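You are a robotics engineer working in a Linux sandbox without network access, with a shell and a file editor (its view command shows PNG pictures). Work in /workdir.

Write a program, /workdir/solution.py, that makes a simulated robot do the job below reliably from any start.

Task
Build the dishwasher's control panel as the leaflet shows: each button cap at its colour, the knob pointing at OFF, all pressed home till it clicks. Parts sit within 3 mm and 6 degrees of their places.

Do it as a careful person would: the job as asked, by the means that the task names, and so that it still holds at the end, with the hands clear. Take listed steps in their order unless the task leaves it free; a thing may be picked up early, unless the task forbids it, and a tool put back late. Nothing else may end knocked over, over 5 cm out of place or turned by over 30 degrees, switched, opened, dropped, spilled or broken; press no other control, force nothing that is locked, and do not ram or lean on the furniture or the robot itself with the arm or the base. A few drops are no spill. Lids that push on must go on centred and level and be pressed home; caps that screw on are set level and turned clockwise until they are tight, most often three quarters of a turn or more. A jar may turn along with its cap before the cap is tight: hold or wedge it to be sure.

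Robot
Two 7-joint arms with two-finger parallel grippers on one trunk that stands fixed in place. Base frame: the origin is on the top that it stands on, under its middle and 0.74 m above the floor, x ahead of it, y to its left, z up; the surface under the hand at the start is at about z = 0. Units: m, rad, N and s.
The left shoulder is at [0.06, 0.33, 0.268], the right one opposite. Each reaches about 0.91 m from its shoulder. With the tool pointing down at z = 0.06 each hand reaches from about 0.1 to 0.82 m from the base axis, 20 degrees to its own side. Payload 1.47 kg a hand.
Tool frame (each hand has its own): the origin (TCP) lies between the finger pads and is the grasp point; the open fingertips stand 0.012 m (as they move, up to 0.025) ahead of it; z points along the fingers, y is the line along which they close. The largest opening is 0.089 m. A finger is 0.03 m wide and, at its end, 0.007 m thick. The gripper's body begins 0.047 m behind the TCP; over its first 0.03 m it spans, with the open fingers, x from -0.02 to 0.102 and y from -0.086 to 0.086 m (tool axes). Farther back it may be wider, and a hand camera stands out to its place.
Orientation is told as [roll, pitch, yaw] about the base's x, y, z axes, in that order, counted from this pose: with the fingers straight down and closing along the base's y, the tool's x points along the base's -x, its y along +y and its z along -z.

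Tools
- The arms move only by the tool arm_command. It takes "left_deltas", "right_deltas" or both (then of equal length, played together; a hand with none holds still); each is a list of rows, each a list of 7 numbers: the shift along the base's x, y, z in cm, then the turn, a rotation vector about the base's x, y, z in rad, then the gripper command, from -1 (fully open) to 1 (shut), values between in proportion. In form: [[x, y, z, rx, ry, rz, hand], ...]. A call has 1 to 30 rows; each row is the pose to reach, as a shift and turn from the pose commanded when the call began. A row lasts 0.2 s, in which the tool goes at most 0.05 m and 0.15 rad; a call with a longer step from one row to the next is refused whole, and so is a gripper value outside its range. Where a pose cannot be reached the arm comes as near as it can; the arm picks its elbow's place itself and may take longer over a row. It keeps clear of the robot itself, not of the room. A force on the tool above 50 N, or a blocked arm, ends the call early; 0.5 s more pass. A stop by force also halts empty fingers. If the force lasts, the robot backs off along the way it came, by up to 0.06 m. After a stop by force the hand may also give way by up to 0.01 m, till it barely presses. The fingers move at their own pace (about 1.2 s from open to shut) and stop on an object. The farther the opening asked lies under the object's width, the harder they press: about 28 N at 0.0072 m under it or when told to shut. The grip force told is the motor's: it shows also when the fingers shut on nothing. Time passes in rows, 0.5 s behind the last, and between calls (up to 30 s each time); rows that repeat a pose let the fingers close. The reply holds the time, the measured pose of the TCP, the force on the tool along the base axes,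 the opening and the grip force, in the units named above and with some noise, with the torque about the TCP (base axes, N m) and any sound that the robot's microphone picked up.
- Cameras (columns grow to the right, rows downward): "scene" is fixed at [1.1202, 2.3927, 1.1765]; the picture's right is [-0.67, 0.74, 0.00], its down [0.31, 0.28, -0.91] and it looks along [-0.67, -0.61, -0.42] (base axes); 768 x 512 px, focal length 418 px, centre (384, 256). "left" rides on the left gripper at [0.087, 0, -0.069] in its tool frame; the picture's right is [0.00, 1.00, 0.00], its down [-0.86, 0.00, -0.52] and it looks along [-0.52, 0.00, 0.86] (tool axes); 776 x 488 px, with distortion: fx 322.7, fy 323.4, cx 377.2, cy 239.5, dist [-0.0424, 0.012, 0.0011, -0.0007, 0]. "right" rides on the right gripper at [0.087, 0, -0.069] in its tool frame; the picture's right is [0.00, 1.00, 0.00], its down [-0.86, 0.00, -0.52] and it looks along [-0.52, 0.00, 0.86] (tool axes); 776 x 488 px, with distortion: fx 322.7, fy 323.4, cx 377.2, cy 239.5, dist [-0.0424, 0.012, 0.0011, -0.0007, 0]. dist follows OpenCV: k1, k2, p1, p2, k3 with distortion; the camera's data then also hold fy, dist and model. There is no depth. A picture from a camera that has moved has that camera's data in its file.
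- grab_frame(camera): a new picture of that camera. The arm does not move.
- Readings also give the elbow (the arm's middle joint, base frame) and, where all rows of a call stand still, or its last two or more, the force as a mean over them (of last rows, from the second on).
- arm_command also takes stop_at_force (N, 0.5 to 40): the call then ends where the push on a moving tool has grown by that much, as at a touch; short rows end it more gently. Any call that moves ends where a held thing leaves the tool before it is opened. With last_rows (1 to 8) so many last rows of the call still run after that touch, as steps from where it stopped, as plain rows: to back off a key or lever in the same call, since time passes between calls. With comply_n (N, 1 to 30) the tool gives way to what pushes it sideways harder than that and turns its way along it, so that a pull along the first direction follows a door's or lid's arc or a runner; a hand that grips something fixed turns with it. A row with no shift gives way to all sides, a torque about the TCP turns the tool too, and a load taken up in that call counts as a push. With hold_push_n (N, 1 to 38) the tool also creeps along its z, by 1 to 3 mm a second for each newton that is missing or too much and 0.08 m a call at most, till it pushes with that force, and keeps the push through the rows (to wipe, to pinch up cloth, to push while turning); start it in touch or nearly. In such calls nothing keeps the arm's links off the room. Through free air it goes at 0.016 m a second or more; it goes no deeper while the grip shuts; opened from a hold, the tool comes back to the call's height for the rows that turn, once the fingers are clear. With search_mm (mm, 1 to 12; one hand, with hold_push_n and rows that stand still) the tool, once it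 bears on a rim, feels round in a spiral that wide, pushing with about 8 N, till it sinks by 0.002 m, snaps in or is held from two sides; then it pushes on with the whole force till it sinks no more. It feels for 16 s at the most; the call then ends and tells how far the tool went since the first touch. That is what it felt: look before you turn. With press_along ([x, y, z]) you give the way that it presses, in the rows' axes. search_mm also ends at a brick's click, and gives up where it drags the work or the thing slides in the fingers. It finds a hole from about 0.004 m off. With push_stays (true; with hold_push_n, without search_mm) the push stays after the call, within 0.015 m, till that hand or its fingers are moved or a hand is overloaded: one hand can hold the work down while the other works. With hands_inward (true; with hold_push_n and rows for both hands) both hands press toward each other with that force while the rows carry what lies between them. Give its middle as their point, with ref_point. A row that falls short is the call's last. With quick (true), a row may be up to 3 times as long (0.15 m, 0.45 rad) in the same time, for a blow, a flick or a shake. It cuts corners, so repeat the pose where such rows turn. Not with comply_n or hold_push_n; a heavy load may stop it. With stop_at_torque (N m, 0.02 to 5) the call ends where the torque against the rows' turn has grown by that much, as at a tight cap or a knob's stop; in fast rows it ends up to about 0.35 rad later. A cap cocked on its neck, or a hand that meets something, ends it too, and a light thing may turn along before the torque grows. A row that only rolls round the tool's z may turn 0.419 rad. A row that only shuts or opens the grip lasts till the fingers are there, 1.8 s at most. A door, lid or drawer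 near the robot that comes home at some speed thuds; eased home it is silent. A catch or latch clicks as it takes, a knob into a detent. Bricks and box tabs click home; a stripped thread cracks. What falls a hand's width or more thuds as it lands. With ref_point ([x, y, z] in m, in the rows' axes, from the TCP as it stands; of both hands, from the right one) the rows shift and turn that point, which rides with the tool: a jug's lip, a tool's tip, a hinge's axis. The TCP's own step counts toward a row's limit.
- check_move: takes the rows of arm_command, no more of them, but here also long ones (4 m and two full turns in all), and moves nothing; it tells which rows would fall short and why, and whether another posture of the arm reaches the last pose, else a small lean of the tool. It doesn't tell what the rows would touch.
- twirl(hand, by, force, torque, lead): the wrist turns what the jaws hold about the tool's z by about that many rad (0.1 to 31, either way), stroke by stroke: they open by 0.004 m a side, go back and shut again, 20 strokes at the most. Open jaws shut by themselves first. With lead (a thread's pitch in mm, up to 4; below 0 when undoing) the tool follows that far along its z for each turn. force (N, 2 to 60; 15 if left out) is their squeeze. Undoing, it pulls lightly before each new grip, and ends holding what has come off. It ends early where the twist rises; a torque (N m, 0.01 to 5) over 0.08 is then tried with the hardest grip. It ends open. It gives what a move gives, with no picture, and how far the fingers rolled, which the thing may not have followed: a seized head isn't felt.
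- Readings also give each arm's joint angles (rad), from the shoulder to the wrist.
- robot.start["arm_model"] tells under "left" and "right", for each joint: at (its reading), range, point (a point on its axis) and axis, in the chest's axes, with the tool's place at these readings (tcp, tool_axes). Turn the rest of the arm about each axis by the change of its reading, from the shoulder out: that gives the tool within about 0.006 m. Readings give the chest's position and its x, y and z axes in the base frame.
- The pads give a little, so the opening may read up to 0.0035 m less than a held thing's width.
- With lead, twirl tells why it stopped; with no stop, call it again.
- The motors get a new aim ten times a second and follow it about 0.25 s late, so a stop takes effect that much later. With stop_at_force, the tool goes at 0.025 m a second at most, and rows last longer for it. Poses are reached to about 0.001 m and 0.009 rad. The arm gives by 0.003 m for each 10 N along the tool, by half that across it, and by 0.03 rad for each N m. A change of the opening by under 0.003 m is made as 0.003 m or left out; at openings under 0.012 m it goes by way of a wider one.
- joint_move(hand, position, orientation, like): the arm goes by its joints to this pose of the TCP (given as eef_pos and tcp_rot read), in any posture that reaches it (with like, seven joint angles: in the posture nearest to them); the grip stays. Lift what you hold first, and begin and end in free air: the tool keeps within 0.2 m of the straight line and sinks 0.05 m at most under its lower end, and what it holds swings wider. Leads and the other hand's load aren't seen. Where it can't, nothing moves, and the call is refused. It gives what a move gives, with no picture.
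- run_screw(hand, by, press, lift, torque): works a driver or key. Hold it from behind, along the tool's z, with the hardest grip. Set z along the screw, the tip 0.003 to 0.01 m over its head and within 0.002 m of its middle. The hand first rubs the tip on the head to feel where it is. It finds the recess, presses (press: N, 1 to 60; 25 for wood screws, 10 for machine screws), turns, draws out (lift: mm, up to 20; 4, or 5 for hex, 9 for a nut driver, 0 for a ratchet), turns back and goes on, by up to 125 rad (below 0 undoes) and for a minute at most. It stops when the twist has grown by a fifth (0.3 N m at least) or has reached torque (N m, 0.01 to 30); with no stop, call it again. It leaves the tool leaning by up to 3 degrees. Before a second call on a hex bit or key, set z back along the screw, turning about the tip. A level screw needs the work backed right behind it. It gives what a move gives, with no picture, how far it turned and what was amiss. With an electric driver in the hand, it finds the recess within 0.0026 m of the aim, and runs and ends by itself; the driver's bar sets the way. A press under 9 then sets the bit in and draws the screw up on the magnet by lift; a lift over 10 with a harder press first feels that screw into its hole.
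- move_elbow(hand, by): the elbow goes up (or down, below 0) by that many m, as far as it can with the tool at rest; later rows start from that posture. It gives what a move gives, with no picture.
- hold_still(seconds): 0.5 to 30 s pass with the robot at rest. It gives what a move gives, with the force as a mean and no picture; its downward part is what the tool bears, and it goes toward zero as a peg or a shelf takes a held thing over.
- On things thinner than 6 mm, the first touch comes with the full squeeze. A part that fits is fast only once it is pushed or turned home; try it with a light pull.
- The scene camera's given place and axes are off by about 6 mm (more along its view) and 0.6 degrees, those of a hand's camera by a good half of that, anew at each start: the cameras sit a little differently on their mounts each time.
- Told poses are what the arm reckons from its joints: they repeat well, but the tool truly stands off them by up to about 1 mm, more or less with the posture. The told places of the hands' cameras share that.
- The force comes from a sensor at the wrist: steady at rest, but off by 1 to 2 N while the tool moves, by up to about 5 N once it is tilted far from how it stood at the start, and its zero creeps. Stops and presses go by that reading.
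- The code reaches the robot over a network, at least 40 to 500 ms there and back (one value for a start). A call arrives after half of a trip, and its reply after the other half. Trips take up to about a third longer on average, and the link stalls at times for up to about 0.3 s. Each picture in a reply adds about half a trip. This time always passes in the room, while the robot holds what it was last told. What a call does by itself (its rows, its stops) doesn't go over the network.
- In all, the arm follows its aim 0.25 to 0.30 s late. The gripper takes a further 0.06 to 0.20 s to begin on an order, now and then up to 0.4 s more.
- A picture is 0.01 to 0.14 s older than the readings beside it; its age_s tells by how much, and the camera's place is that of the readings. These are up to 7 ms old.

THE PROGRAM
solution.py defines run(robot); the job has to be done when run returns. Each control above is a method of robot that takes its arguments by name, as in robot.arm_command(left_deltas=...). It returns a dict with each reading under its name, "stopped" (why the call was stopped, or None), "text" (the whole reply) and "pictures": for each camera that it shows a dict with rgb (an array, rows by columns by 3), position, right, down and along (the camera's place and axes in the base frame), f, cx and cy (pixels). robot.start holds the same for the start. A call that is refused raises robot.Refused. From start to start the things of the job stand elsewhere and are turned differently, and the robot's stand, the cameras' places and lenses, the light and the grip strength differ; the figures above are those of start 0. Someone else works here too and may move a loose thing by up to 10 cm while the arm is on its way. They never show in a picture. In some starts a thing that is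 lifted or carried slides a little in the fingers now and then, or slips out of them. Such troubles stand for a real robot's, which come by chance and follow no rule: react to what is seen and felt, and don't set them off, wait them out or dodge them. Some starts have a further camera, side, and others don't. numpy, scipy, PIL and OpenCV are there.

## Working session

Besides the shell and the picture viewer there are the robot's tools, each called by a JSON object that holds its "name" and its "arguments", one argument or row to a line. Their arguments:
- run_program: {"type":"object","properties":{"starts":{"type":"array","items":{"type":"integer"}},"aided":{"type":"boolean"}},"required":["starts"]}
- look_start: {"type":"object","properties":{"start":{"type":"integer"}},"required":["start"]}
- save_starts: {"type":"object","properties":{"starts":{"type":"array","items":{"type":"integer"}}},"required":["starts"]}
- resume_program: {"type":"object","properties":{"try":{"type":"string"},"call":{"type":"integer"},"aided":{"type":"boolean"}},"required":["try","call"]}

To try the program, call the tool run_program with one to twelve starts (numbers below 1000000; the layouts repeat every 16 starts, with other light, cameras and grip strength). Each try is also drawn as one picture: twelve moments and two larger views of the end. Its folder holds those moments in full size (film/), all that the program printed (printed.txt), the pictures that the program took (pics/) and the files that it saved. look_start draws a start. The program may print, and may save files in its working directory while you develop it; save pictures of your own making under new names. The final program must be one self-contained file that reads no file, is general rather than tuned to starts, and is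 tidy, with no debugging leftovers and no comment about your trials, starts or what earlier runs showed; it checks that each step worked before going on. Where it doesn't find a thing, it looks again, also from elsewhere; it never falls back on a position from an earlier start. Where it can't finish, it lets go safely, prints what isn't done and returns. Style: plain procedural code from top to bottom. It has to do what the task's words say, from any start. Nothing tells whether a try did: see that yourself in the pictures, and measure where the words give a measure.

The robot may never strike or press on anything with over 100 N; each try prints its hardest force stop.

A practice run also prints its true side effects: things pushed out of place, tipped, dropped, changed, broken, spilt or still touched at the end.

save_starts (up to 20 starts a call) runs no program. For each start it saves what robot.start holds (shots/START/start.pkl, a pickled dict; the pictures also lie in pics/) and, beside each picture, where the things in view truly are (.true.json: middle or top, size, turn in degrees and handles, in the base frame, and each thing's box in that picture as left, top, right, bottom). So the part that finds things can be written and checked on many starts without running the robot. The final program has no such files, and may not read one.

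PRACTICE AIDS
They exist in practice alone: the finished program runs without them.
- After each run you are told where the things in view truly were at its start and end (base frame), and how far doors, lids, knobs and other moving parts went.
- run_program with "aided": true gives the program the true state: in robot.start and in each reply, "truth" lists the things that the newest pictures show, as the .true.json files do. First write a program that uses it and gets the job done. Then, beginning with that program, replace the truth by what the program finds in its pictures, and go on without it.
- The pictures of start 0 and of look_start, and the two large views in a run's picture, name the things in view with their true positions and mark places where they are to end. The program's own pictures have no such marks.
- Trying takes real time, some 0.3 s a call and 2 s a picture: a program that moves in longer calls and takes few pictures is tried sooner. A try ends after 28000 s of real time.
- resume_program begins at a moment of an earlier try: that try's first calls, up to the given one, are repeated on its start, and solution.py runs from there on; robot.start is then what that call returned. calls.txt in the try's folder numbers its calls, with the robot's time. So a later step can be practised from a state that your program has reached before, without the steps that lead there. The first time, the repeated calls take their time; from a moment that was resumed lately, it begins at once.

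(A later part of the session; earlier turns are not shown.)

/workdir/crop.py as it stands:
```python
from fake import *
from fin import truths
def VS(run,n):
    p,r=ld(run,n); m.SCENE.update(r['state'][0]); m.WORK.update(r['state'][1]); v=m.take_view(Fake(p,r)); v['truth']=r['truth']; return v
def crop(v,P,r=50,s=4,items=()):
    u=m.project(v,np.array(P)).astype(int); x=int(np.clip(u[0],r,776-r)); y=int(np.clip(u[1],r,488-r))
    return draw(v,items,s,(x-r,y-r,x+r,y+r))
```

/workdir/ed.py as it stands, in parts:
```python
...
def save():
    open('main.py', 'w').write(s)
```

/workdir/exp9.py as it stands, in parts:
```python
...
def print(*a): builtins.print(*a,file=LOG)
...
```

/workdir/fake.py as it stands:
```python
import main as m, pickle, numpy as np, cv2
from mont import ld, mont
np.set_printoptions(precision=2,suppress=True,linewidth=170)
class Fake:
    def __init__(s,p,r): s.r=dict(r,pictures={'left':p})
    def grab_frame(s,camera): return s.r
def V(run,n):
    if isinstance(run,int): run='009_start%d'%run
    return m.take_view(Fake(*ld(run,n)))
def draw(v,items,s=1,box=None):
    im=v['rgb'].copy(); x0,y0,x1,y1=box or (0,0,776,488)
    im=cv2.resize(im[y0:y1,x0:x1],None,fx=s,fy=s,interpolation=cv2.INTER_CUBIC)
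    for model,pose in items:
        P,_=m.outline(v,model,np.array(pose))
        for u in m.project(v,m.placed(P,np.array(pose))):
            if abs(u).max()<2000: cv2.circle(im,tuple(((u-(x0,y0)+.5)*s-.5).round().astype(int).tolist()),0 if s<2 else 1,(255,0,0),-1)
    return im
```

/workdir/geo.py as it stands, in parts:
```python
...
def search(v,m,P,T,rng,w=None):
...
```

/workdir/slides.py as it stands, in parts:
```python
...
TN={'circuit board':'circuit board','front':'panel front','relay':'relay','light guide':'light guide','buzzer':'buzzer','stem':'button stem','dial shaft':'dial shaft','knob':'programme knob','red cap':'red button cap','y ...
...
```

```bash
cd /workdir
python3 summ.py runs/017_start0 runs/017_start6 runs/017_start9 | cut -c1-170
```

```text
017_start0 #1073 t1569 D stem -71
FAILED front 0
Not done: front, red cap, yellow cap, green cap, knob.
     INJECT light guide 0.69
     light guide, -14: L216 put_aside  = [P(606.6 202.4 8.4 y0.1 p0.0), False]
     light guide, -14: L232 find_small  = [light guide lying, P(678.6 163.9 21.3 y-82.7 p0.0)]
     light guide, -14: L244 grip  = None
     light guide, -14: L260 find_small  = [light guide lying, P(678.1 163.7 21.4 y277.5 p0.0)]
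     light guide, -14: L272 grip  = None
     light guide, -14: L288 find_small  = [light guide lying, P(675.9 164.1 21.5 y275.7 p0.0)]
     light guide, -14: L299 grip  = None
     light guide, -14: L315 find_small  = [light guide lying, P(676.2 164.6 21.3 y277.1 p0.0)]
     light guide, -14: L326 grip  = None
     light guide, -14: L342 find_small  = [light guide lying, P(676.0 164.5 21.3 y277.1 p0.0)]
     light guide, -14: L357 grip  = None
     light guide, -14: L373 find_small  = [light guide lying, P(676.3 164.4 21.5 y277.3 p0.0)]
     light guide, -14: L387 grip  = None
     light guide, -14: L403 find_small  = [light guide lying, P(676.3 164.7 21.6 y-82.6 p0.0)]
     light guide, -14: L428 put_aside  = [P(598.2 320.7 8.4 y-1.3 p0.0), True]
     light guide, -14: L429 tip_over [, light guide lying, P(598.2 320.7 8.4 y-1.3 p0.0)]
     light guide, -14: L453 examine  = None
     light guide, -14: L463 examine  = None
     light guide, -14: L493 find_small  = [light guide, P(609.6 303.0 8.4 y-9.5 p0.0)]
     light guide, -14: L504 grip  = None
     light guide, -14: L519 examine  = None
     light guide, -14: L529 examine  = None
     light guide, -14: L551 find_small  = None
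     light guide, -14: L552 pick_up  = None
     INJECT buzzer 0.72
     buzzer, 54: L579 put_aside  = [P(631.0 200.8 8.4 y0.1 p0.0), False]
     buzzer, 54: L595 find_small  = [buzzer lying, P(567.0 161.4 24.6 y-98.0 p0.0)]
     buzzer, 54: L610 grip  = None
     buzzer, 54: L626 find_small  = [buzzer lying, P(564.2 161.6 22.7 y170.8 p0.0)]
     buzzer, 54: L637 grip  = None
     buzzer, 54: L653 find_small  = [buzzer lying, P(570.3 160.0 30.2 y82.7 p0.0)]
     buzzer, 54: L668 grip  = None
     buzzer, 54: L684 find_small  = [buzzer lying, P(567.6 161.3 26.2 y81.4 p0.0)]
     buzzer, 54: L695 grip  = None
     buzzer, 54: L710 examine  = None
     buzzer, 54: L720 examine  = None
     buzzer, 54: L734 examine  = None
     buzzer, 54: L745 find_small  = [buzzer lying, P(648.3 296.9 8.4 y139.3 p0.0)]
     buzzer, 54: L765 put_aside  = [P(598.7 320.2 8.4 y-0.0 p0.0), True]
     buzzer, 54: L766 tip_over [, buzzer lying, P(598.7 320.2 8.4 y-0.0 p0.0)]
     buzzer, 54: L788 examine  = None
     buzzer, 54: L801 find_small  = [buzzer lying, P(529.9 321.8 8.4 y80.6 p0.0)]
     buzzer, 54: L812 grip  = None
     buzzer, 54: L827 examine  = None
     buzzer, 54: L839 examine  = None
     buzzer, 54: L849 examine  = None
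     buzzer, 54: L859 examine  = None
     buzzer, 54: L871 examine  = None
     buzzer, 54: L888 examine  = None
     buzzer, 54: L912 find_small  = [buzzer lying, P(564.7 164.0 22.3 y169.9 p0.0)]
     buzzer, 54: L925 grip  = None
     buzzer, 54: L941 find_small  = [buzzer lying, P(564.6 165.7 21.2 y-7.0 p0.0)]
     buzzer, 54: L953 grip  = None
     buzzer, 54: L969 find_small  = [buzzer lying, P(563.1 164.9 20.5 y169.8 p0.0)]
     buzzer, 54: L980 grip  = None
     buzzer, 54: L996 find_small  = [buzzer lying, P(563.5 165.5 19.7 y-9.4 p0.0)]
     buzzer, 54: L1010 grip  = None
     buzzer, 54: L1026 find_small  = [buzzer lying, P(562.9 165.4 19.9 y170.7 p0.0)]
     buzzer, 54: L1037 grip  = None
     buzzer, 54: L1053 find_small  = [buzzer lying, P(563.3 165.3 19.7 y-7.6 p0.0)]
     buzzer, 54: L1066 grip  = None
     buzzer, 54: L1082 find_small  = [buzzer lying, P(567.8 163.1 24.7 y74.9 p0.0)]
     buzzer, 54: L1097 grip  = None
     buzzer, 54: L1113 find_small  = [buzzer lying, P(565.3 164.4 22.9 y-9.9 p0.0)]
     buzzer, 54: L1124 grip  = None
     buzzer, 54: L1140 find_small  = [buzzer lying, P(566.4 159.7 22.8 y75.6 p0.0)]
     buzzer, 54: L1155 grip  = None
     buzzer, 54: L1171 find_small  = [buzzer lying, P(559.2 151.7 14.1 y-9.9 p0.0)]
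     buzzer, 54: L1182 grip  = None
     buzzer, 54: L1183 pick_up  = None
     stem, -44: L1210 track False
     stem, -44: L1217 put_aside  = [P(600.3 319.9 8.4 y0.0 p0.0), True]
     stem, -44: L1221 track False
     stem, -44: L1224 track False
     stem, -44: L1230 find_long  = P(552.0 165.9 20.4 y80.0 p0.0)
     stem, -44: L1244 close_in  = None
     stem, -44: L1264 find_small  = [stem, P(795.4 159.6 8.4 y0.0 p0.0)]
     stem, -71: L1316 close_in  = None
     stem, -71: L1332 find_small  = [stem lying, P(777.3 -2.8 8.4 y183.7 p0.0)]
     stem, -71: L1347 grip  = None
     stem, -71: L1363 find_small  = [stem lying, P(778.0 -2.7 8.4 y5.5 p0.0)]
     stem, -71: L1378 grip  = None
     stem, -71: L1394 find_small  = [stem lying, P(778.6 -2.9 8.4 y3.6 p0.0)]
     stem, -71: L1405 grip  = None
     stem, -71: L1421 find_small  = [stem lying, P(779.1 -2.9 8.4 y3.4 p0.0)]
     stem, -71: L1433 grip  = None
     stem, -71: L1449 find_small  = [stem lying, P(779.5 -1.7 8.4 y182.6 p0.0)]
     stem, -71: L1464 grip  = None
     stem, -71: L1480 find_small  = [stem lying, P(780.0 -2.1 8.4 y3.7 p0.0)]
     stem, -71: L1493 grip  = None
     stem, -71: L1509 find_small  = [stem lying, P(780.9 -3.1 8.4 y3.5 p0.0)]
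     stem, -71: L1524 grip  = None
     stem, -71: L1540 find_small  = [stem lying, P(780.7 -2.7 8.4 y7.8 p0.0)]
     stem, -71: L1555 grip  = None
     stem, -71: L1571 find_small  = [stem lying, P(781.0 -2.5 8.4 y5.9 p0.0)]
     stem, -71: L1588 grip  = None
     stem, -71: L1604 find_small  = [stem lying, P(774.7 -3.4 8.4 y183.7 p0.0)]
     stem, -71: L1621 grip  = None
     stem, -71: L1639 find_small  = [stem lying, P(791.9 -4.6 8.4 y183.0 p0.0)]
     stem, -71: L1654 grip  = None
     stem, -71: L1670 find_small  = [stem lying, P(791.5 -3.8 8.4 y7.6 p0.0)]
     stem, -71: L1685 grip  = None
     stem, -71: L1701 find_small  = [stem lying, P(791.5 -2.4 8.4 y7.3 p0.0)]
     stem, -71: L1714 grip  = None
     stem, -71: L1730 find_small  = [stem lying, P(793.0 -3.8 8.4 y2.9 p0.0)]
     stem, -71: L1745 grip  = None
     stem, -71: L1761 find_small  = [stem lying, P(792.9 -3.4 8.4 y188.0 p0.0)]
     stem, -71: L1776 grip  = None
     stem, -71: L1777 pick_up  = None
     INJECT dial shaft 0.5
     dial shaft, -132: L1851 put_aside  = [P(418.0 98.6 8.4 y80.4 p0.0), False]
     dial shaft, -132: L1869 find_small  = [dial shaft, P(371.1 126.3 8.4 y0.0 p0.0)]
     front, 0: L1923 close_in  = None
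     front, 0: L1954 find_long  = None
     front, 0: L1955 pick_up  = None
     front, 0: L1957 fit_part  = False
017_start6 #1025 t1553 FAILED stem -71
The control panel is built.
     INJECT light guide 0.39
     light guide, -14: L203 put_aside  = [P(697.3 218.8 9.0 y-0.1 p0.0), False]
     light guide, -14: L220 find_small  = [light guide, P(740.5 232.1 9.0 y-0.3 p0.0)]
     light guide, -14: L241 put_aside  = [P(599.8 320.7 9.0 y0.0 p0.0), True]
     INJECT buzzer 0.48
     buzzer, 54: L309 put_aside  = [P(674.9 214.1 9.0 y-0.0 p0.0), False]
     buzzer, 54: L324 examine  = None
     buzzer, 54: L336 examine  = None
     buzzer, 54: L351 find_small  = [buzzer lying, P(679.5 146.5 22.4 y-0.3 p0.0)]
     buzzer, 54: L368 grip  = None
     buzzer, 54: L384 find_small  = [buzzer lying, P(651.5 165.8 20.5 y-3.1 p0.0)]
     buzzer, 54: L395 grip  = None
     buzzer, 54: L430 examine  = None
     buzzer, 54: L441 find_small  = [buzzer lying, P(860.5 328.3 9.0 y7.8 p0.0)]
     buzzer, 54: L463 put_aside  = [P(599.3 321.1 9.0 y-0.0 p0.0), True]
     buzzer, 54: L464 tip_over [, buzzer lying, P(599.3 321.1 9.0 y-0.0 p0.0)]
     buzzer, 54: L493 find_small  = [buzzer, P(592.7 320.5 9.0 y0.0 p0.0)]
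     INJECT stem 0.91
     stem, -71: L606 put_aside  = [P(488.8 183.1 9.0 y0.6 p0.0), False]
     stem, -71: L624 find_small  = [stem lying, P(453.6 147.2 21.1 y0.3 p0.0)]
     stem, -71: L637 grip  = None
     stem, -71: L653 find_small  = [stem lying, P(466.4 150.5 21.5 y179.2 p0.0)]
     stem, -71: L670 grip  = None
     stem, -71: L692 find_small  = [stem lying, P(426.6 153.4 21.7 y0.4 p0.0)]
     stem, -71: L705 grip  = None
     stem, -71: L725 find_small  = [stem lying, P(445.9 156.5 22.6 y179.3 p0.0)]
     stem, -71: L741 grip  = None
     stem, -71: L763 find_small  = [stem lying, P(414.8 159.9 22.2 y-0.6 p0.0)]
     stem, -71: L780 grip  = None
     stem, -71: L796 find_small  = [stem lying, P(416.3 162.0 22.0 y-0.8 p0.0)]
     stem, -71: L810 grip  = None
     stem, -71: L826 find_small  = [stem lying, P(417.9 166.2 21.1 y-1.3 p0.0)]
     stem, -71: L839 grip  = None
     stem, -71: L855 find_small  = [stem lying, P(436.2 169.2 21.5 y180.3 p0.0)]
     stem, -71: L869 grip  = None
     stem, -71: L885 find_small  = [stem lying, P(450.5 172.2 22.2 y180.3 p0.0)]
     stem, -71: L899 grip  = None
     stem, -71: L915 find_small  = [stem lying, P(448.1 175.9 21.4 y182.0 p0.0)]
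     stem, -71: L928 grip  = None
     stem, -71: L944 find_small  = [stem lying, P(456.9 179.4 20.9 y2.9 p0.0)]
     stem, -71: L959 grip  = None
     stem, -71: L975 find_small  = [stem lying, P(458.7 183.4 21.4 y184.7 p0.0)]
     stem, -71: L992 grip  = None
     stem, -71: L1010 find_small  = [stem lying, P(449.9 187.5 22.4 y1.1 p0.0)]
     stem, -71: L1021 grip  = None
     stem, -71: L1041 find_small  = [stem lying, P(426.1 188.6 18.4 y181.1 p0.0)]
     stem, -71: L1058 grip  = None
     stem, -71: L1074 find_small  = [stem lying, P(441.0 189.8 21.5 y180.6 p0.0)]
     stem, -71: L1085 grip  = None
     stem, -71: L1109 find_small  = [stem lying, P(394.4 188.9 21.6 y0.7 p0.0)]
     stem, -71: L1124 grip  = None
     stem, -71: L1125 pick_up  = None
     stem, -98: L1149 track False
     stem, -98: L1157 put_aside  = [P(599.9 321.0 9.0 y0.0 p0.0), True]
     stem, -98: L1162 track False
     stem, -98: L1165 track False
     stem, -98: L1174 find_long  = P(526.7 228.3 21.0 y0.6 p0.0)
     INJECT dial shaft 0.46
     dial shaft, -132: L1247 put_aside  = [P(346.2 190.1 9.0 y0.6 p0.0), False]
     dial shaft, -132: L1263 find_small  = [dial shaft lying, P(331.3 164.3 9.0 y74.6 p0.0)]
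     dial shaft, -132: L1284 put_aside  = [P(599.7 321.0 9.0 y0.0 p0.0), True]
     dial shaft, -132: L1285 tip_over [, dial shaft lying, P(599.7 321.0 9.0 y0.0 p0.0)]
     dial shaft, -132: L1318 find_small  = [dial shaft, P(598.7 320.6 9.0 y0.0 p0.0)]
     front, 0: L1408 put_aside  = [P(525.8 53.2 9.0 y0.1 p0.0), True]
     INJECT red cap 0.8
     red cap, -44: L1488 put_aside  = [P(440.0 243.8 9.0 y0.6 p0.0), False]
     red cap, -44: L1506 find_small  = [red cap, P(401.1 255.3 48.7 y45.0 p0.0)]
     red cap, -44: L1530 put_aside  = [P(600.2 320.7 9.0 y0.0 p0.0), True]
     INJECT green cap 0.52
     green cap, -98: L1644 put_aside  = [P(375.1 267.1 9.0 y0.5 p0.0), False]
     green cap, -98: L1662 find_small  = [green cap, P(355.9 279.5 9.0 y0.0 p0.0)]
     green cap, -98: L1687 put_aside  = [P(600.5 320.6 9.0 y-0.0 p0.0), True]
     INJECT knob 1.1
     knob, -132: L1756 put_aside  = [P(397.9 227.3 9.0 y0.7 p0.0), False]
     knob, -132: L1775 find_small  = [knob, P(396.4 225.7 49.7 y0.7 p0.0)]
     knob, -132: L1796 put_aside  = [P(599.7 320.5 9.0 y0.3 p0.0), True]
017_start9 #928 t1340 FAILED buzzer 54.2
The control panel is built.
     INJECT light guide 0.36
     light guide, -14: L208 put_aside  = [P(708.7 220.3 9.0 y0.1 p0.0), False]
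     light guide, -14: L225 find_small  = [light guide, P(739.2 218.5 9.0 y2.8 p0.0)]
     light guide, -14: L248 put_aside  = [P(601.2 320.4 9.0 y-0.0 p0.0), True]
     buzzer, 54: L298 close_in  = None
     buzzer, 54: L313 examine  = None
     buzzer, 54: L338 examine  = None
     buzzer, 54: L353 examine  = None
     buzzer, 54: L366 examine  = None
     buzzer, 54: L376 examine  = None
     buzzer, 54: L388 examine  = None
     buzzer, 54: L389 find_small  = None
     buzzer, 54: L390 pick_up  = None
     INJECT stem 0.59
     stem, -71: L462 put_aside  = [P(598.2 174.7 9.0 y0.1 p0.0), False]
     stem, -71: L478 find_small  = [stem lying, P(522.3 223.4 24.4 y180.0 p0.0)]
     stem, -71: L493 grip  = None
     stem, -71: L509 find_small  = [stem lying, P(467.3 223.5 23.6 y-0.0 p0.0)]
     stem, -71: L523 grip  = None
     stem, -71: L539 find_small  = [stem lying, P(461.9 213.9 26.9 y0.5 p0.0)]
     stem, -71: L551 grip  = None
     stem, -71: L571 find_small  = [stem, P(458.9 182.6 22.8 y0.0 p0.0)]
     stem, -71: L588 grip  = None
     stem, -71: L604 find_small  = [stem lying, P(408.8 220.6 21.0 y12.8 p0.0)]
     stem, -71: L621 grip  = None
     stem, -71: L639 find_small  = [stem lying, P(399.5 218.6 24.0 y13.0 p0.0)]
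     stem, -71: L652 grip  = None
     stem, -71: L670 find_small  = [stem lying, P(413.5 220.6 25.9 y12.9 p0.0)]
     stem, -71: L683 grip  = None
     stem, -71: L701 find_small  = [stem lying, P(391.3 209.2 12.1 y193.0 p0.0)]
     stem, -71: L712 grip  = None
     stem, -71: L728 find_small  = [stem lying, P(412.0 217.3 23.7 y13.2 p0.0)]
     stem, -71: L739 grip  = None
     stem, -71: L755 find_small  = [stem lying, P(388.0 208.5 16.1 y5.3 p0.0)]
     stem, -71: L766 grip  = None
     stem, -71: L785 examine  = None
     stem, -71: L795 examine  = None
     stem, -71: L814 find_small  = [stem, P(493.8 194.9 23.4 y0.0 p0.0)]
     stem, -71: L835 put_aside  = [P(601.0 320.6 9.0 y0.0 p0.0), True]
     stem, -71: L855 track False
     stem, -71: L863 put_aside  = [P(601.0 320.5 9.0 y0.0 p0.0), True]
     stem, -71: L868 track False
     stem, -71: L871 track False
     stem, -71: L877 find_long  = P(537.1 204.9 21.0 y13.4 p0.0)
     INJECT dial shaft 0.62
     dial shaft, -132: L1002 put_aside  = [P(369.9 169.6 9.0 y12.8 p0.0), False]
     dial shaft, -132: L1018 find_small  = [dial shaft lying, P(331.8 159.9 9.0 y13.9 p0.0)]
     dial shaft, -132: L1043 put_aside  = [P(601.3 321.4 9.0 y0.0 p0.0), True]
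     dial shaft, -132: L1044 tip_over [, dial shaft lying, P(601.3 321.4 9.0 y0.0 p0.0)]
     dial shaft, -132: L1077 find_small  = [dial shaft, P(599.0 321.2 9.0 y0.0 p0.0)]
     front, 0: L1156 7N #641 t922 arm 5 7 (558.8 211.0 77.0) F [-1.0, -0
     INJECT red cap 0.58
     red cap, -44: L1199 put_aside  = [P(396.4 244.3 9.0 y12.9 p0.0), False]
     red cap, -44: L1217 find_small  = [red cap, P(352.8 266.7 9.0 y0.0 p0.0)]
     INJECT green cap 0.68
     green cap, -98: L1331 put_aside  = [P(403.1 224.7 9.0 y13.0 p0.0), False]
     green cap, -98: L1349 find_small  = [green cap upside down, P(403.3 265.0 9.0 y7.5 p0.0)]
     green cap, -98: L1370 put_aside  = [P(600.5 320.0 9.0 y0.0 p0.0), True]
     green cap, -98: L1371 tip_over [, green cap upside down, P(600.5 320.0 9.0 y0.0 p0.0)]
     green cap, -98: L1402 find_small  = [green cap lying, P(598.0 320.0 9.0 y0.6 p0.0)]
     green cap, -98: L1425 put_aside  = [P(601.1 320.8 9.0 y0.0 p0.0), True]
     green cap, -98: L1426 tip_over [, green cap lying, P(601.1 320.8 9.0 y0.0 p0.0)]
     green cap, -98: L1456 find_small  = [green cap, P(594.7 321.7 9.0 y0.0 p0.0)]
     INJECT knob 0.89
     knob, -132: L1527 put_aside  = [P(397.7 183.4 9.0 y12.8 p0.0), False]
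     knob, -132: L1545 find_small  = [knob, P(373.6 194.1 48.2 y12.2 p0.0)]
     knob, -132: L1565 put_aside  = [P(600.7 320.8 9.0 y-0.1 p0.0), True]
     knob, -132: #894 t1289 arm 3  (601.3 321.2 111.6) F [-0.2, 0.3, 0.2] o0.0  stopped in row 3 (left hand): the held thing left the tool;
     knob, -132: L1582 put_aside  = [P(601.3 321.2 9.0 y-0.2 p0.0), False]
     knob, -132: L1599 find_small  = [knob, P(602.0 320.6 9.0 y-10.8 p0.0)]
```

```bash
cd /workdir && sed -n 1,60p runs/017_start9/log.txt | grep -v '#' | cut -c1-260; sed -n 285,392p runs/017_start9/log.txt | grep -v ' arm ' | cut -c1-200
```

```text
> survey []
  < spot [v1, case] = [P(526.2 180.6 -9.3 y0.3 p0.0), P(342.7 179.7 -9.5 y0.3 p0.0)] 
  < spot [v1, circuit board] = [P(528.8 303.3 4.8 y0.5 p0.0)] 
  < spot [v1, front] = [P(529.7 52.5 5.2 y0.3 p0.0)] 
  < calibrate [[v4, v5, v6, v7, v1, v3], [P(526.2 180.6 -9.3 y0.3 p0.0), P(528.8 303.3 4.8 y0.5 p0.0), P(529.7 52.5 5.2 y0.3 p0.0)]] = [[P(530.6 185.0 9.0 y-0.1 p0.0), P(530.7 305.6 9.0 y0.0 p0.0), P(530.3 54.3 9.0 y-0.1 p0.0)], 0.641] 
  < spot [v1, relay] = [] 
  < spot [v2, relay] = [] 
  < spot [v3, relay] = [P(760.8 310.1 9.0 y-0.1 p0.0), P(810.9 309.8 9.0 y1.0 p0.0)] 
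  < spot [v1, light guide] = [] 
  < spot [v2, light guide] = [] 
  < spot [v3, light guide] = [P(816.0 239.8 9.0 y-0.5 p0.0)] 
  < spot [v1, buzzer] = [P(220.7 375.1 9.0 y0.0 p0.0)] 
  < spot [v2, buzzer] = [] 
  < spot [v3, buzzer] = [P(760.7 239.7 9.0 y0.0 p0.0)] 
  < spot [v1, stem] = [] 
  < spot [v2, stem] = [] 
  < spot [v3, stem] = [P(841.0 159.8 9.0 y0.0 p0.0), P(795.9 159.9 9.0 y0.0 p0.0), P(750.7 160.0 9.0 y0.0 p0.0)] 
  < spot [v1, dial shaft] = [P(305.3 160.4 9.0 y0.0 p0.0)] 
  < spot [v2, dial shaft] = [P(305.9 160.5 9.0 y0.0 p0.0)] 
  < spot [v3, dial shaft] = [] 
  < spot [v1, knob] = [P(280.7 235.5 9.0 y0.1 p0.0)] 
  < spot [v2, knob] = [P(280.7 235.4 9.0 y2.4 p0.0)] 
  < spot [v3, knob] = [] 
  < spot [v1, red cap] = [P(263.4 310.9 9.0 y0.0 p0.0)] 
  < spot [v2, red cap] = [P(263.8 310.3 9.0 y0.0 p0.0)] 
  < spot [v3, red cap] = [] 
  < spot [v1, yellow cap] = [P(211.4 311.0 9.0 y0.0 p0.0)] 
  < spot [v2, yellow cap] = [P(211.9 310.4 9.0 y0.0 p0.0)] 
  < spot [v3, yellow cap] = [] 
  < spot [v1, green cap] = [P(315.7 310.7 9.0 y0.0 p0.0)] 
  < spot [v2, green cap] = [P(315.8 310.2 9.0 y0.0 p0.0)] 
  < spot [v3, green cap] = [] 
< survey  = [[circuit board, 0], [relay, 119.400], [relay, 86.500], [light guide, -14], [buzzer, 54.200], [stem, -44], [stem, -71], [stem, -98], [dial shaft, -132], [front, 0], [red cap, -44], [yellow cap, -71], [green cap, -98], [knob, -132]] 
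> fit_part [, circuit board, 0]
  > pick_up [, circuit board, circuit board, P(530.7 305.6 9.0 y0.0 p0.0)]
    > close_in [, circuit board, P(530.7 305.6 9.0 y0.0 p0.0), 0, False]
      < measure [v8, circuit board, P(530.7 305.6 9.0 y0.0 p0.0)] = [P(530.3 305.0 9.0 y-0.0 p0.0), 0.608] 
    < close_in  = [P(530.3 305.0 9.0 y-0.0 p0.0), [-0.000, 0.000, 0]] 
    > grip [, circuit board, P(530.3 305.0 9.0 y-0.0 p0.0), [-0.000, 0.000, 0]]
  < press_home  = True 
< fit_part  = True 
> fit_part [, buzzer, 54.200]
  > pick_up [, buzzer, buzzer, P(220.7 375.1 9.0 y0.0 p0.0)]
    > close_in [, buzzer, P(220.7 375.1 9.0 y0.0 p0.0), 0, False]
        #165 PIC v25 False
      < measure [v25, buzzer, P(220.7 375.1 9.0 y0.0 p0.0)] = [P(216.9 377.4 9.0 y0.0 p0.0), 0.000] 
    < close_in  = None 
    > find_small [, buzzer, P(220.7 375.1 9.0 y0.0 p0.0)]
        #169 PIC v26 False
      > best_stance [[v26], buzzer, P(369.7 139.4 9.0 y-90.0 p0.0)]
      < best_stance  = [0.500, buzzer lying, P(370.3 139.3 9.0 y-90.6 p0.0)] 
      > examine [, buzzer, P(370.3 139.3 9.0 y-90.6 p0.0)]
          #171 PIC v27 False
          #173 PIC v28 False
        > best_stance [[v27, v28], buzzer, P(370.3 139.3 9.0 y-90.6 p0.0)]
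        < best_stance  = [0.115, buzzer lying, P(371.7 140.2 9.0 y-79.1 p0.0)] 
      < examine  = None 
        #176 PIC v29 False
        #178 PIC v30 False
        #180 PIC v31 False
      > best_stance [[v31], buzzer, P(758.0 -19.9 9.0 y0.0 p0.0)]
      < best_stance  = [0.308, buzzer lying, P(757.8 -17.9 9.0 y6.5 p0.0)] 
        #182 PIC v32 False
      > best_stance [[v32], buzzer, P(655.1 134.1 9.0 y-67.5 p0.0)]
      < best_stance  = [0.370, buzzer lying, P(654.8 131.4 9.0 y0.5 p0.0)] 
        #184 PIC v33 False
      > best_stance [[v33], buzzer, P(687.6 233.0 9.0 y-67.5 p0.0)]
      < best_stance  = [0.436, buzzer lying, P(686.3 230.9 9.0 y88.6 p0.0)] 
      > examine [, buzzer, P(686.3 230.9 9.0 y88.6 p0.0)]
          #186 PIC v34 False
          #188 PIC v35 False
        > best_stance [[v34, v35], buzzer, P(686.3 230.9 9.0 y88.6 p0.0)]
        < best_stance  = [0.171, buzzer, P(678.9 222.6 9.0 y0.0 p0.0)] 
      < examine  = None 
        #191 PIC v36 False
        #193 PIC v37 False
      > best_stance [[v37], buzzer, P(369.2 230.6 9.0 y-90.0 p0.0)]
      < best_stance  = [0.513, buzzer lying, P(369.2 227.5 9.0 y89.2 p0.0)] 
      > examine [, buzzer, P(369.2 227.5 9.0 y89.2 p0.0)]
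          #195 PIC v38 False
          #197 PIC v39 False
        > best_stance [[v38, v39], buzzer, P(369.2 227.5 9.0 y89.2 p0.0)]
        < best_stance  = [0.118, buzzer, P(371.4 225.0 9.0 y89.2 p0.0)] 
      < examine  = None 
        #200 PIC v40 False
      > best_stance [[v40], buzzer, P(707.7 200.2 9.0 y-22.5 p0.0)]
      < best_stance  = [0.538, buzzer lying, P(704.3 199.4 9.0 y0.8 p0.0)] 
      > examine [, buzzer, P(704.3 199.4 9.0 y0.8 p0.0)]
          #202 PIC v41 False
          #204 PIC v42 False
        > best_stance [[v41, v42], buzzer, P(704.3 199.4 9.0 y0.8 p0.0)]
        < best_stance  = [0.167, buzzer lying, P(702.9 198.5 9.0 y7.4 p0.0)] 
      < examine  = None 
      > best_stance [[v40], buzzer, P(358.2 134.2 9.0 y0.0 p0.0)]
      < best_stance  = [0.615, buzzer lying, P(357.1 131.8 9.0 y179.9 p0.0)] 
      > examine [, buzzer, P(357.1 131.8 9.0 y179.9 p0.0)]
          #206 PIC v43 False
          #208 PIC v44 False
        > best_stance [[v43, v44], buzzer, P(357.1 131.8 9.0 y179.9 p0.0)]
        < best_stance  = [0.218, buzzer lying, P(354.1 130.5 9.0 y178.4 p0.0)] 
      < examine  = None 
      > best_stance [[v40], buzzer, P(704.7 137.2 9.0 y-90.0 p0.0)]
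      < best_stance  = [0.385, buzzer lying, P(708.7 135.4 9.0 y90.8 p0.0)] 
      > best_stance [[v40], buzzer, P(706.2 134.2 9.0 y0.0 p0.0)]
      < best_stance  = [0.410, buzzer lying, P(706.3 131.4 9.0 y1.9 p0.0)] 
      > examine [, buzzer, P(706.3 131.4 9.0 y1.9 p0.0)]
          #210 PIC v45 False
          #212 PIC v46 False
        > best_stance [[v45, v46], buzzer, P(706.3 131.4 9.0 y1.9 p0.0)]
        < best_stance  = [0.256, buzzer lying, P(703.7 132.5 9.0 y0.0 p0.0)] 
      < examine  = None 
    < find_small  = None 
  < pick_up  = None 
```

```bash
cd /workdir && python3 summ.py runs/017_start1 runs/017_start7 runs/017_start5 | grep -v 'grip  = None\|examine  = None' | cut -c1-190 | awk '/^017/{n=0} {n++; if(n<42) print}'
```

```text
017_start1 #2174 t3309 shaft -132
FAILED front 0
Not done: front, red cap, yellow cap, green cap, knob.
     INJECT light guide 1.12
     light guide, -14: L204 put_aside  = [P(513.8 187.0 10.0 y0.0 p0.0), False]
     light guide, -14: L221 find_small  = [light guide lying, P(510.2 165.7 30.3 y203.0 p0.0)]
     light guide, -14: L250 find_small  = [light guide lying, P(510.3 166.2 30.1 y202.5 p0.0)]
     light guide, -14: L281 find_small  = [light guide lying, P(517.1 168.9 29.8 y16.7 p0.0)]
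     light guide, -14: L311 find_small  = [light guide lying, P(509.6 167.1 29.9 y198.7 p0.0)]
     light guide, -14: L340 find_small  = [light guide lying, P(509.8 167.0 30.0 y199.6 p0.0)]
     light guide, -14: L371 find_small  = [light guide lying, P(517.0 169.8 30.0 y18.7 p0.0)]
     light guide, -14: L402 find_small  = [light guide lying, P(511.2 165.5 30.0 y205.4 p0.0)]
     light guide, -14: L423 put_aside  = [P(599.5 321.6 10.0 y0.0 p0.0), True]
     light guide, -14: L424 tip_over [, light guide lying, P(599.5 321.6 10.0 y0.0 p0.0)]
     light guide, -14: L455 find_small  = [light guide, P(600.3 321.3 10.0 y-0.3 p0.0)]
     INJECT buzzer 0.72
     buzzer, 54: L526 put_aside  = [P(634.1 202.2 10.0 y-0.0 p0.0), False]
     buzzer, 54: L544 find_small  = [buzzer, P(631.4 185.4 26.0 y0.3 p0.0)]
     buzzer, 54: L597 find_small  = [buzzer lying, P(619.4 161.5 20.8 y0.5 p0.0)]
     buzzer, 54: L628 find_small  = [buzzer lying, P(653.8 163.5 18.2 y91.6 p0.0)]
     buzzer, 54: L656 find_small  = [buzzer lying, P(654.2 162.4 21.0 y-95.3 p0.0)]
     buzzer, 54: L683 find_small  = [buzzer lying, P(654.1 162.8 19.2 y-93.6 p0.0)]
     buzzer, 54: L714 find_small  = [buzzer lying, P(654.4 163.3 19.7 y88.6 p0.0)]
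     buzzer, 54: L743 find_small  = [buzzer lying, P(654.0 163.1 19.3 y-91.2 p0.0)]
     buzzer, 54: L770 find_small  = [buzzer lying, P(653.3 163.5 17.0 y87.6 p0.0)]
     buzzer, 54: L847 find_small  = [buzzer upside down, P(485.4 186.8 26.1 y46.5 p0.0)]
     buzzer, 54: L879 find_small  = [buzzer upside down, P(486.4 186.2 19.2 y110.9 p0.0)]
     buzzer, 54: L908 find_small  = [buzzer lying, P(487.1 187.3 20.1 y14.5 p0.0)]
     buzzer, 54: L929 put_aside  = [P(600.4 322.0 10.0 y-0.0 p0.0), True]
     buzzer, 54: L930 tip_over [, buzzer lying, P(600.4 322.0 10.0 y-0.0 p0.0)]
     buzzer, 54: L1009 find_small  = [buzzer lying, P(383.1 157.2 24.5 y-1.2 p0.0)]
     buzzer, 54: L1038 find_small  = [buzzer lying, P(383.4 158.0 30.2 y89.1 p0.0)]
     buzzer, 54: L1066 find_small  = [buzzer lying, P(383.2 158.1 30.6 y89.7 p0.0)]
     buzzer, 54: L1103 find_small  = [buzzer lying, P(361.6 159.6 26.7 y90.4 p0.0)]
     buzzer, 54: L1131 find_small  = [buzzer lying, P(360.8 159.9 25.4 y89.5 p0.0)]
     buzzer, 54: L1143 pick_up  = None
     stem, -44: L1171 track False
     stem, -44: L1179 put_aside  = [P(600.2 320.9 10.0 y0.0 p0.0), True]
     stem, -44: L1184 track False
     stem, -44: L1187 track False
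     stem, -44: L1193 find_long  = P(639.2 307.5 22.0 y-14.3 p0.0)
017_start7 #1323 t2261 shaft -132
FAILED front 0
Not done: front, red cap, yellow cap, green cap, knob.
     relay, 119: L122 7N #60 t104 arm 4 7 (645.4 184.5 57.0) F [0.0, 0.3,
     INJECT light guide 0.69
     light guide, -14: L205 put_aside  = [P(609.4 202.0 8.6 y0.0 p0.0), False]
     light guide, -14: L221 find_small  = [light guide, P(681.5 164.2 16.7 y180.2 p0.0)]
     light guide, -14: L252 find_small  = [light guide, P(682.1 167.9 17.7 y0.1 p0.0)]
     light guide, -14: L283 find_small  = [light guide lying, P(680.8 166.9 23.0 y180.8 p0.0)]
     light guide, -14: L311 find_small  = [light guide lying, P(681.1 168.5 23.3 y181.1 p0.0)]
     light guide, -14: L342 find_small  = [light guide lying, P(681.0 168.9 23.6 y181.0 p0.0)]
     light guide, -14: L373 find_small  = [light guide, P(682.1 170.1 16.5 y180.4 p0.0)]
     light guide, -14: L401 find_small  = [light guide lying, P(680.7 168.8 24.4 y180.6 p0.0)]
     light guide, -14: L428 find_small  = [light guide, P(682.5 171.3 18.3 y0.9 p0.0)]
     light guide, -14: L455 find_small  = [light guide lying, P(680.9 170.1 24.2 y180.9 p0.0)]
     light guide, -14: L486 find_small  = [light guide, P(682.3 171.0 18.0 y181.0 p0.0)]
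     light guide, -14: L517 find_small  = [light guide, P(682.5 171.8 18.4 y0.6 p0.0)]
     light guide, -14: L544 find_small  = [light guide, P(682.1 171.7 17.9 y1.1 p0.0)]
     light guide, -14: L572 find_small  = [light guide, P(682.2 171.8 19.8 y180.3 p0.0)]
     light guide, -14: L600 find_small  = [light guide lying, P(679.9 171.4 23.9 y181.1 p0.0)]
     light guide, -14: L627 find_small  = [light guide, P(682.3 172.6 18.5 y0.9 p0.0)]
     light guide, -14: L658 find_small  = [light guide, P(682.5 172.6 18.4 y181.0 p0.0)]
     light guide, -14: L670 pick_up  = None
     INJECT buzzer 0.66
     buzzer, 54: L697 put_aside  = [P(644.4 203.5 8.6 y0.0 p0.0), False]
     buzzer, 54: L747 find_small  = [buzzer upside down, P(486.5 188.8 17.8 y102.4 p0.0)]
     buzzer, 54: L778 find_small  = [buzzer upside down, P(486.6 188.1 18.5 y0.0 p0.0)]
     buzzer, 54: L813 find_small  = [buzzer upside down, P(486.1 188.7 18.0 y0.0 p0.0)]
     buzzer, 54: L833 put_aside  = [P(601.1 321.2 8.6 y0.0 p0.0), True]
     buzzer, 54: L834 tip_over [, buzzer upside down, P(601.1 321.2 8.6 y0.0 p0.0)]
     buzzer, 54: L859 find_small  = [buzzer lying, P(659.1 336.4 8.6 y-15.2 p0.0)]
     buzzer, 54: L881 put_aside  = [P(600.6 320.7 8.6 y0.0 p0.0), True]
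     buzzer, 54: L882 tip_over [, buzzer lying, P(600.6 320.7 8.6 y0.0 p0.0)]
     buzzer, 54: L912 find_small  = [buzzer upside down, P(595.0 319.8 8.6 y0.0 p0.0)]
     buzzer, 54: L933 put_aside  = [P(600.4 321.1 8.6 y0.0 p0.0), True]
     buzzer, 54: L934 tip_over [, buzzer upside down, P(600.4 321.1 8.6 y0.0 p0.0)]
     buzzer, 54: L963 find_small  = [buzzer lying, P(594.3 321.2 8.6 y180.5 p0.0)]
     buzzer, 54: L984 put_aside  = [P(600.2 320.3 8.6 y-0.0 p0.0), True]
     buzzer, 54: L985 tip_over [, buzzer lying, P(600.2 320.3 8.6 y-0.0 p0.0)]
     buzzer, 54: L1014 find_small  = [buzzer, P(593.7 320.6 8.6 y-67.5 p0.0)]
     buzzer, 54: L1036 track False
017_start5 #1780 t2376 shaft -132
FAILED front 0
Not done: front, red cap, yellow cap, green cap, knob.
     INJECT light guide 0.69
     light guide, -14: L213 put_aside  = [P(606.5 201.2 9.4 y0.1 p0.0), False]
     light guide, -14: L229 find_small  = [light guide, P(624.1 210.0 24.1 y62.4 p0.0)]
     light guide, -14: L260 find_small  = [light guide, P(624.1 210.1 23.0 y62.4 p0.0)]
     light guide, -14: L287 find_small  = [light guide, P(624.3 209.8 24.1 y62.4 p0.0)]
     light guide, -14: L314 find_small  = [light guide, P(624.3 210.0 23.7 y62.3 p0.0)]
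     light guide, -14: L345 find_small  = [light guide, P(623.9 209.7 23.2 y62.4 p0.0)]
     light guide, -14: L372 find_small  = [light guide, P(623.8 210.0 23.6 y242.3 p0.0)]
     light guide, -14: L403 find_small  = [light guide, P(623.9 209.8 23.7 y62.5 p0.0)]
     light guide, -14: L431 find_small  = [light guide, P(623.7 210.1 23.9 y62.4 p0.0)]
     light guide, -14: L458 find_small  = [light guide, P(623.9 209.9 23.6 y62.6 p0.0)]
     light guide, -14: L489 find_small  = [light guide, P(624.4 210.0 24.3 y242.3 p0.0)]
     light guide, -14: L518 find_small  = [light guide, P(623.8 210.2 24.1 y62.4 p0.0)]
     light guide, -14: L546 find_small  = [light guide, P(624.3 209.8 23.9 y242.5 p0.0)]
     light guide, -14: L577 find_small  = [light guide, P(624.2 209.8 23.9 y62.4 p0.0)]
     light guide, -14: L608 find_small  = [light guide, P(624.2 209.7 23.7 y62.5 p0.0)]
     light guide, -14: L639 find_small  = [light guide, P(624.1 210.0 23.7 y62.5 p0.0)]
     light guide, -14: L667 find_small  = [light guide, P(624.1 210.1 23.5 y62.5 p0.0)]
     light guide, -14: L683 pick_up  = None
     INJECT buzzer 0.49
     buzzer, 54: L712 put_aside  = [P(674.0 212.9 9.4 y0.1 p0.0), False]
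     buzzer, 54: L743 find_small  = [buzzer lying, P(703.6 158.2 25.4 y92.2 p0.0)]
     buzzer, 54: L772 find_small  = [buzzer lying, P(680.3 148.4 19.2 y2.3 p0.0)]
     buzzer, 54: L801 find_small  = [buzzer lying, P(679.1 150.3 16.3 y0.1 p0.0)]
     buzzer, 54: L829 find_small  = [buzzer lying, P(679.3 150.0 17.2 y0.6 p0.0)]
     buzzer, 54: L870 find_small  = [buzzer lying, P(656.3 169.7 20.9 y0.4 p0.0)]
     buzzer, 54: L921 find_small  = [buzzer lying, P(679.9 152.2 16.7 y0.6 p0.0)]
     buzzer, 54: L950 find_small  = [buzzer lying, P(679.4 152.6 17.7 y0.7 p0.0)]
     buzzer, 54: L1001 find_small  = [buzzer lying, P(623.0 169.2 20.6 y0.1 p0.0)]
     buzzer, 54: L1028 find_small  = [buzzer lying, P(621.2 169.0 19.9 y180.6 p0.0)]
     buzzer, 54: L1059 find_small  = [buzzer lying, P(622.4 169.1 20.8 y0.1 p0.0)]
     buzzer, 54: L1087 find_small  = [buzzer lying, P(624.3 171.3 24.6 y1.7 p0.0)]
     buzzer, 54: L1136 find_small  = [buzzer lying, P(656.0 169.8 20.4 y0.8 p0.0)]
     buzzer, 54: L1164 find_small  = [buzzer lying, P(656.1 169.8 20.6 y1.0 p0.0)]
     buzzer, 54: L1195 find_small  = [buzzer lying, P(656.5 167.1 17.3 y85.4 p0.0)]
     buzzer, 54: L1223 find_small  = [buzzer lying, P(656.4 166.9 17.0 y84.8 p0.0)]
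     buzzer, 54: L1253 find_small  = [buzzer upside down, P(655.3 168.4 18.5 y92.0 p0.0)]
     buzzer, 54: L1265 pick_up  = None
```

```bash
cd /workdir && cat > t30.py <<'E'
from crop import *
import re,glob,pickle,sys
from slides import TN
from PIL import Image
ims=[]
for d in sorted(glob.glob('runs/017*')):
    L=open(d+'/log.txt').read().split('\n')
    for i,l in enumerate(L):
        g=re.search(r'INJECT ([a-z ]+) ([\d.]+)',l)
        if g and g[1] in ('light guide','buzzer','stem','dial shaft'):
            vn=next(re.search(r'PIC (v\d+)',x)[1] for x in L[i:] if 'PIC' in x)
            v=VS(d[5:],vn); T=[t for t in v['truth'] if t['name']==TN[g[1]]]
            case=[t for t in v['truth'] if t['name']=='panel case']
            print(d[9:],g[1],g[2],vn,[(t['centre'],t['yaw'],t['tilt']) for t in T if t['tilt']>1 or g[1]!='stem'],case and (case[0]['centre'][:2],case[0]['yaw']))
E
python3 t30.py; grep -n 'force on the tool' runs/017_start1/log.txt | grep -v changed | head -5
```

```text
start0 light guide 0.69 v18 [([0.68, 0.164, 0.029], 22.0, 90)] ([0.529, 0.186], -180.0)
start0 buzzer 0.72 v76 [([0.649, 0.297, 0.017], -132.0, 90)] ([0.552, 0.164], -100.0)
start0 dial shaft 0.5 v242 [([0.371, 0.126, 0.027], -100.0, 0)] ([0.553, 0.167], -100.0)
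start1 light guide 1.12 v18 [([0.509, 0.165, 0.035], 90.0, 92)] ([0.53, 0.185], -180.0)
start1 buzzer 0.72 v53 [([0.617, 0.214, 0.031], -10.0, 90)] ([0.53, 0.185], 180.0)
start1 stem 0.58 v152 [([0.728, 0.228, 0.015], 90.0, 90)] ([0.529, 0.186], 180.0)
start1 dial shaft 0.44 v298 [([0.348, 0.173, 0.017], 178.0, 90)] ([0.53, 0.185], 180.0)
start5 light guide 0.69 v18 [([0.624, 0.21, 0.037], -118.0, 0)] ([0.53, 0.185], 180.0)
start5 buzzer 0.49 v83 [([0.831, 0.208, 0.017], 110.0, 90)] ([0.53, 0.185], 180.0)
start5 stem 0.56 v167 [([0.657, 0.165, 0.029], 93.0, 90)] ([0.533, 0.187], -179.0)
start5 dial shaft 1.02 v246 [([0.416, 0.209, 0.034], -169.0, 103)] ([0.532, 0.21], -175.0)
start6 light guide 0.39 v18 [([0.74, 0.232, 0.023], 180.0, 0)] ([0.53, 0.185], -180.0)
start6 buzzer 0.48 v26 [([0.86, 0.328, 0.017], 98.0, 90)] ([0.53, 0.185], -180.0)
start6 stem 0.91 v54 [] ([0.53, 0.186], -180.0)
start6 dial shaft 0.46 v130 [([0.331, 0.164, 0.017], 164.0, 90)] ([0.526, 0.229], -179.0)
start7 light guide 0.69 v18 [([0.68, 0.165, 0.029], 1.0, 90)] ([0.53, 0.185], -180.0)
start7 buzzer 0.66 v83 [([0.63, 0.212, 0.031], -130.0, 90)] ([0.53, 0.19], -179.0)
start7 stem 0.84 v141 [([0.598, 0.181, 0.015], -78.0, 90)] ([0.631, 0.236], -174.0)
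start7 dial shaft 0.86 v229 [([0.383, 0.182, 0.027], -180.0, 0)] ([0.64, 0.22], -180.0)
start9 light guide 0.36 v18 [([0.738, 0.218, 0.023], -176.0, 0)] ([0.53, 0.185], 180.0)
start9 stem 0.59 v51 [] ([0.53, 0.185], 180.0)
start9 dial shaft 0.62 v113 [([0.331, 0.159, 0.017], -76.0, 90)] ([0.536, 0.205], -167.0)
2287:        #1342 t2024 arm 6  (394.4 295.6 25.5) F [-2.3, -0.5, 4.6] o90.1  stopped in row 6 (left hand): the force on the tool passed i
2816:        #1701 t2598 arm 6  (395.0 293.9 25.8) F [-1.1, 1.1, 3.1] o89.7  stopped in row 6 (left hand): the force on the tool passed i
```

```bash
cd /workdir && sed -n 2255,2290p runs/017_start1/log.txt | cut -c1-200; cat > t31.py <<'E'
from crop import *
from PIL import Image
ims=[]
for run,vn in (('017_start0','v18'),('017_start1','v53'),('017_start5','v18'),('017_start6','v54')):
    v=VS(run,vn); ims.append(np.array(crop(v,[.53,.185,.03],150,2)) if 0 else v['rgb'])
Image.fromarray(np.vstack([np.hstack(ims[:2]),np.hstack(ims[2:])])).save('z.png')
E
python3 t31.py
```

```text
      #1319 t1983 arm 1  (551.9 326.9 48.0) F [0.2, 0.3, -0.1] o11.7  
      #1320 t1984 arm 4  (552.2 327.1 67.9) F [0.2, 0.4, 0.4] o11.7  
      #1321 t1986 arm 3  (552.2 327.6 113.4) F [0.4, 0.0, -0.1] o11.7  
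    < grip  = [(10.2 0.0 27.3), R[  0.   0. 180.]] 
    > put_aside [, stem, stem lying, [(10.2 0.0 27.3), R[  0.   0. 180.]]]
      #1322 t1988 arm 5  (390.1 291.9 113.2) F [0.4, 0.2, 0.0] o11.7  
      #1323 t1991 arm 5 5 (390.3 292.1 52.2) F [0.3, 0.3, 0.4] o11.7  
      #1324 t1992 arm 13 3 (390.2 291.8 47.2) F [0.5, 0.1, 0.1] o11.7  stopped in row 5 (left hand): the force on the tool changed 
      #1325 t1994 arm 1  (390.3 291.7 47.2) F [0.6, 0.2, 0.2] o20.3  
      #1326 t1995 arm 4  (389.8 291.7 87.4) F [0.7, 0.4, -0.1] o20.7  
    < put_aside  = [P(400.4 291.8 10.0 y0.0 p0.0), True] 
    > tip_over [, stem lying, P(400.4 291.8 10.0 y0.0 p0.0)]
      #1327 t1996 arm 2  (390.2 292.1 113.0) F [0.7, 0.2, 0.0] o23.8  
      #1328 t1998 arm 4  (410.4 292.6 117.0) F [0.6, -0.5, 0.2] o23.8  
      #1329 t2000 arm 2  (410.9 291.3 76.7) F [0.6, -0.2, -0.1] o23.8  
      #1330 t2001 arm 1  (410.2 292.2 76.5) F [0.8, -0.4, -0.1] o23.8  
      #1331 t2004 arm 8 5 (410.3 292.5 40.8) F [0.7, -0.6, 0.0] o23.8  
      #1332 t2005 arm 1  (410.4 292.3 41.0) F [0.8, -0.6, 0.2] o11.7  
      #1333 t2006 arm 4  (409.7 292.1 66.1) F [0.6, -0.3, 0.1] o11.7  
      #1334 t2010 arm 12  (380.9 291.9 58.6) F [-0.8, 0.6, -0.1] o11.7  
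      #1335 t2012 arm 13 2 (381.5 292.0 43.6) F [-0.5, 0.3, 0.2] o11.7  stopped in row 10 (left hand): the force on the tool changed
      #1336 t2014 arm 1  (381.5 292.2 43.5) F [-0.5, 0.5, 0.1] o20.3  
      #1337 t2016 arm 5  (381.4 292.2 82.8) F [-0.5, 0.5, -0.2] o20.3  
    < tip_over  = None 
    #1338 t2017 arm 2  (381.0 292.2 115.2) F [-0.4, 0.7, -0.2] o20.3  
    > find_small [, stem, P(400.4 291.8 10.0 y0.0 p0.0)]
      #1339 t2019 arm 1  (381.1 292.3 115.1) F [-0.4, 0.6, -0.1] o88.9  
      #1340 t2020 arm 4  (385.1 292.5 146.0) F [-0.3, 0.8, -0.1] o88.9  
        #1341 PIC v241 False
      > best_stance [[v241], stem, P(405.7 291.7 10.0 y0.0 p0.0)]
      < best_stance  = [0.800, stem lying, P(417.0 293.0 10.0 y2.3 p0.0)] 
      > examine [, stem, P(417.0 293.0 10.0 y2.3 p0.0)]
        #1342 t2024 arm 6  (394.4 295.6 25.5) F [-2.3, -0.5, 4.6] o90.1  stopped in row 6 (left hand): the force on the tool passed i
          #1343 PIC v242 False
        #1344 t2027 arm 9  (417.1 292.7 90.7) F [0.3, 0.0, -0.1] o88.9  
          #1345 PIC v243 False
```

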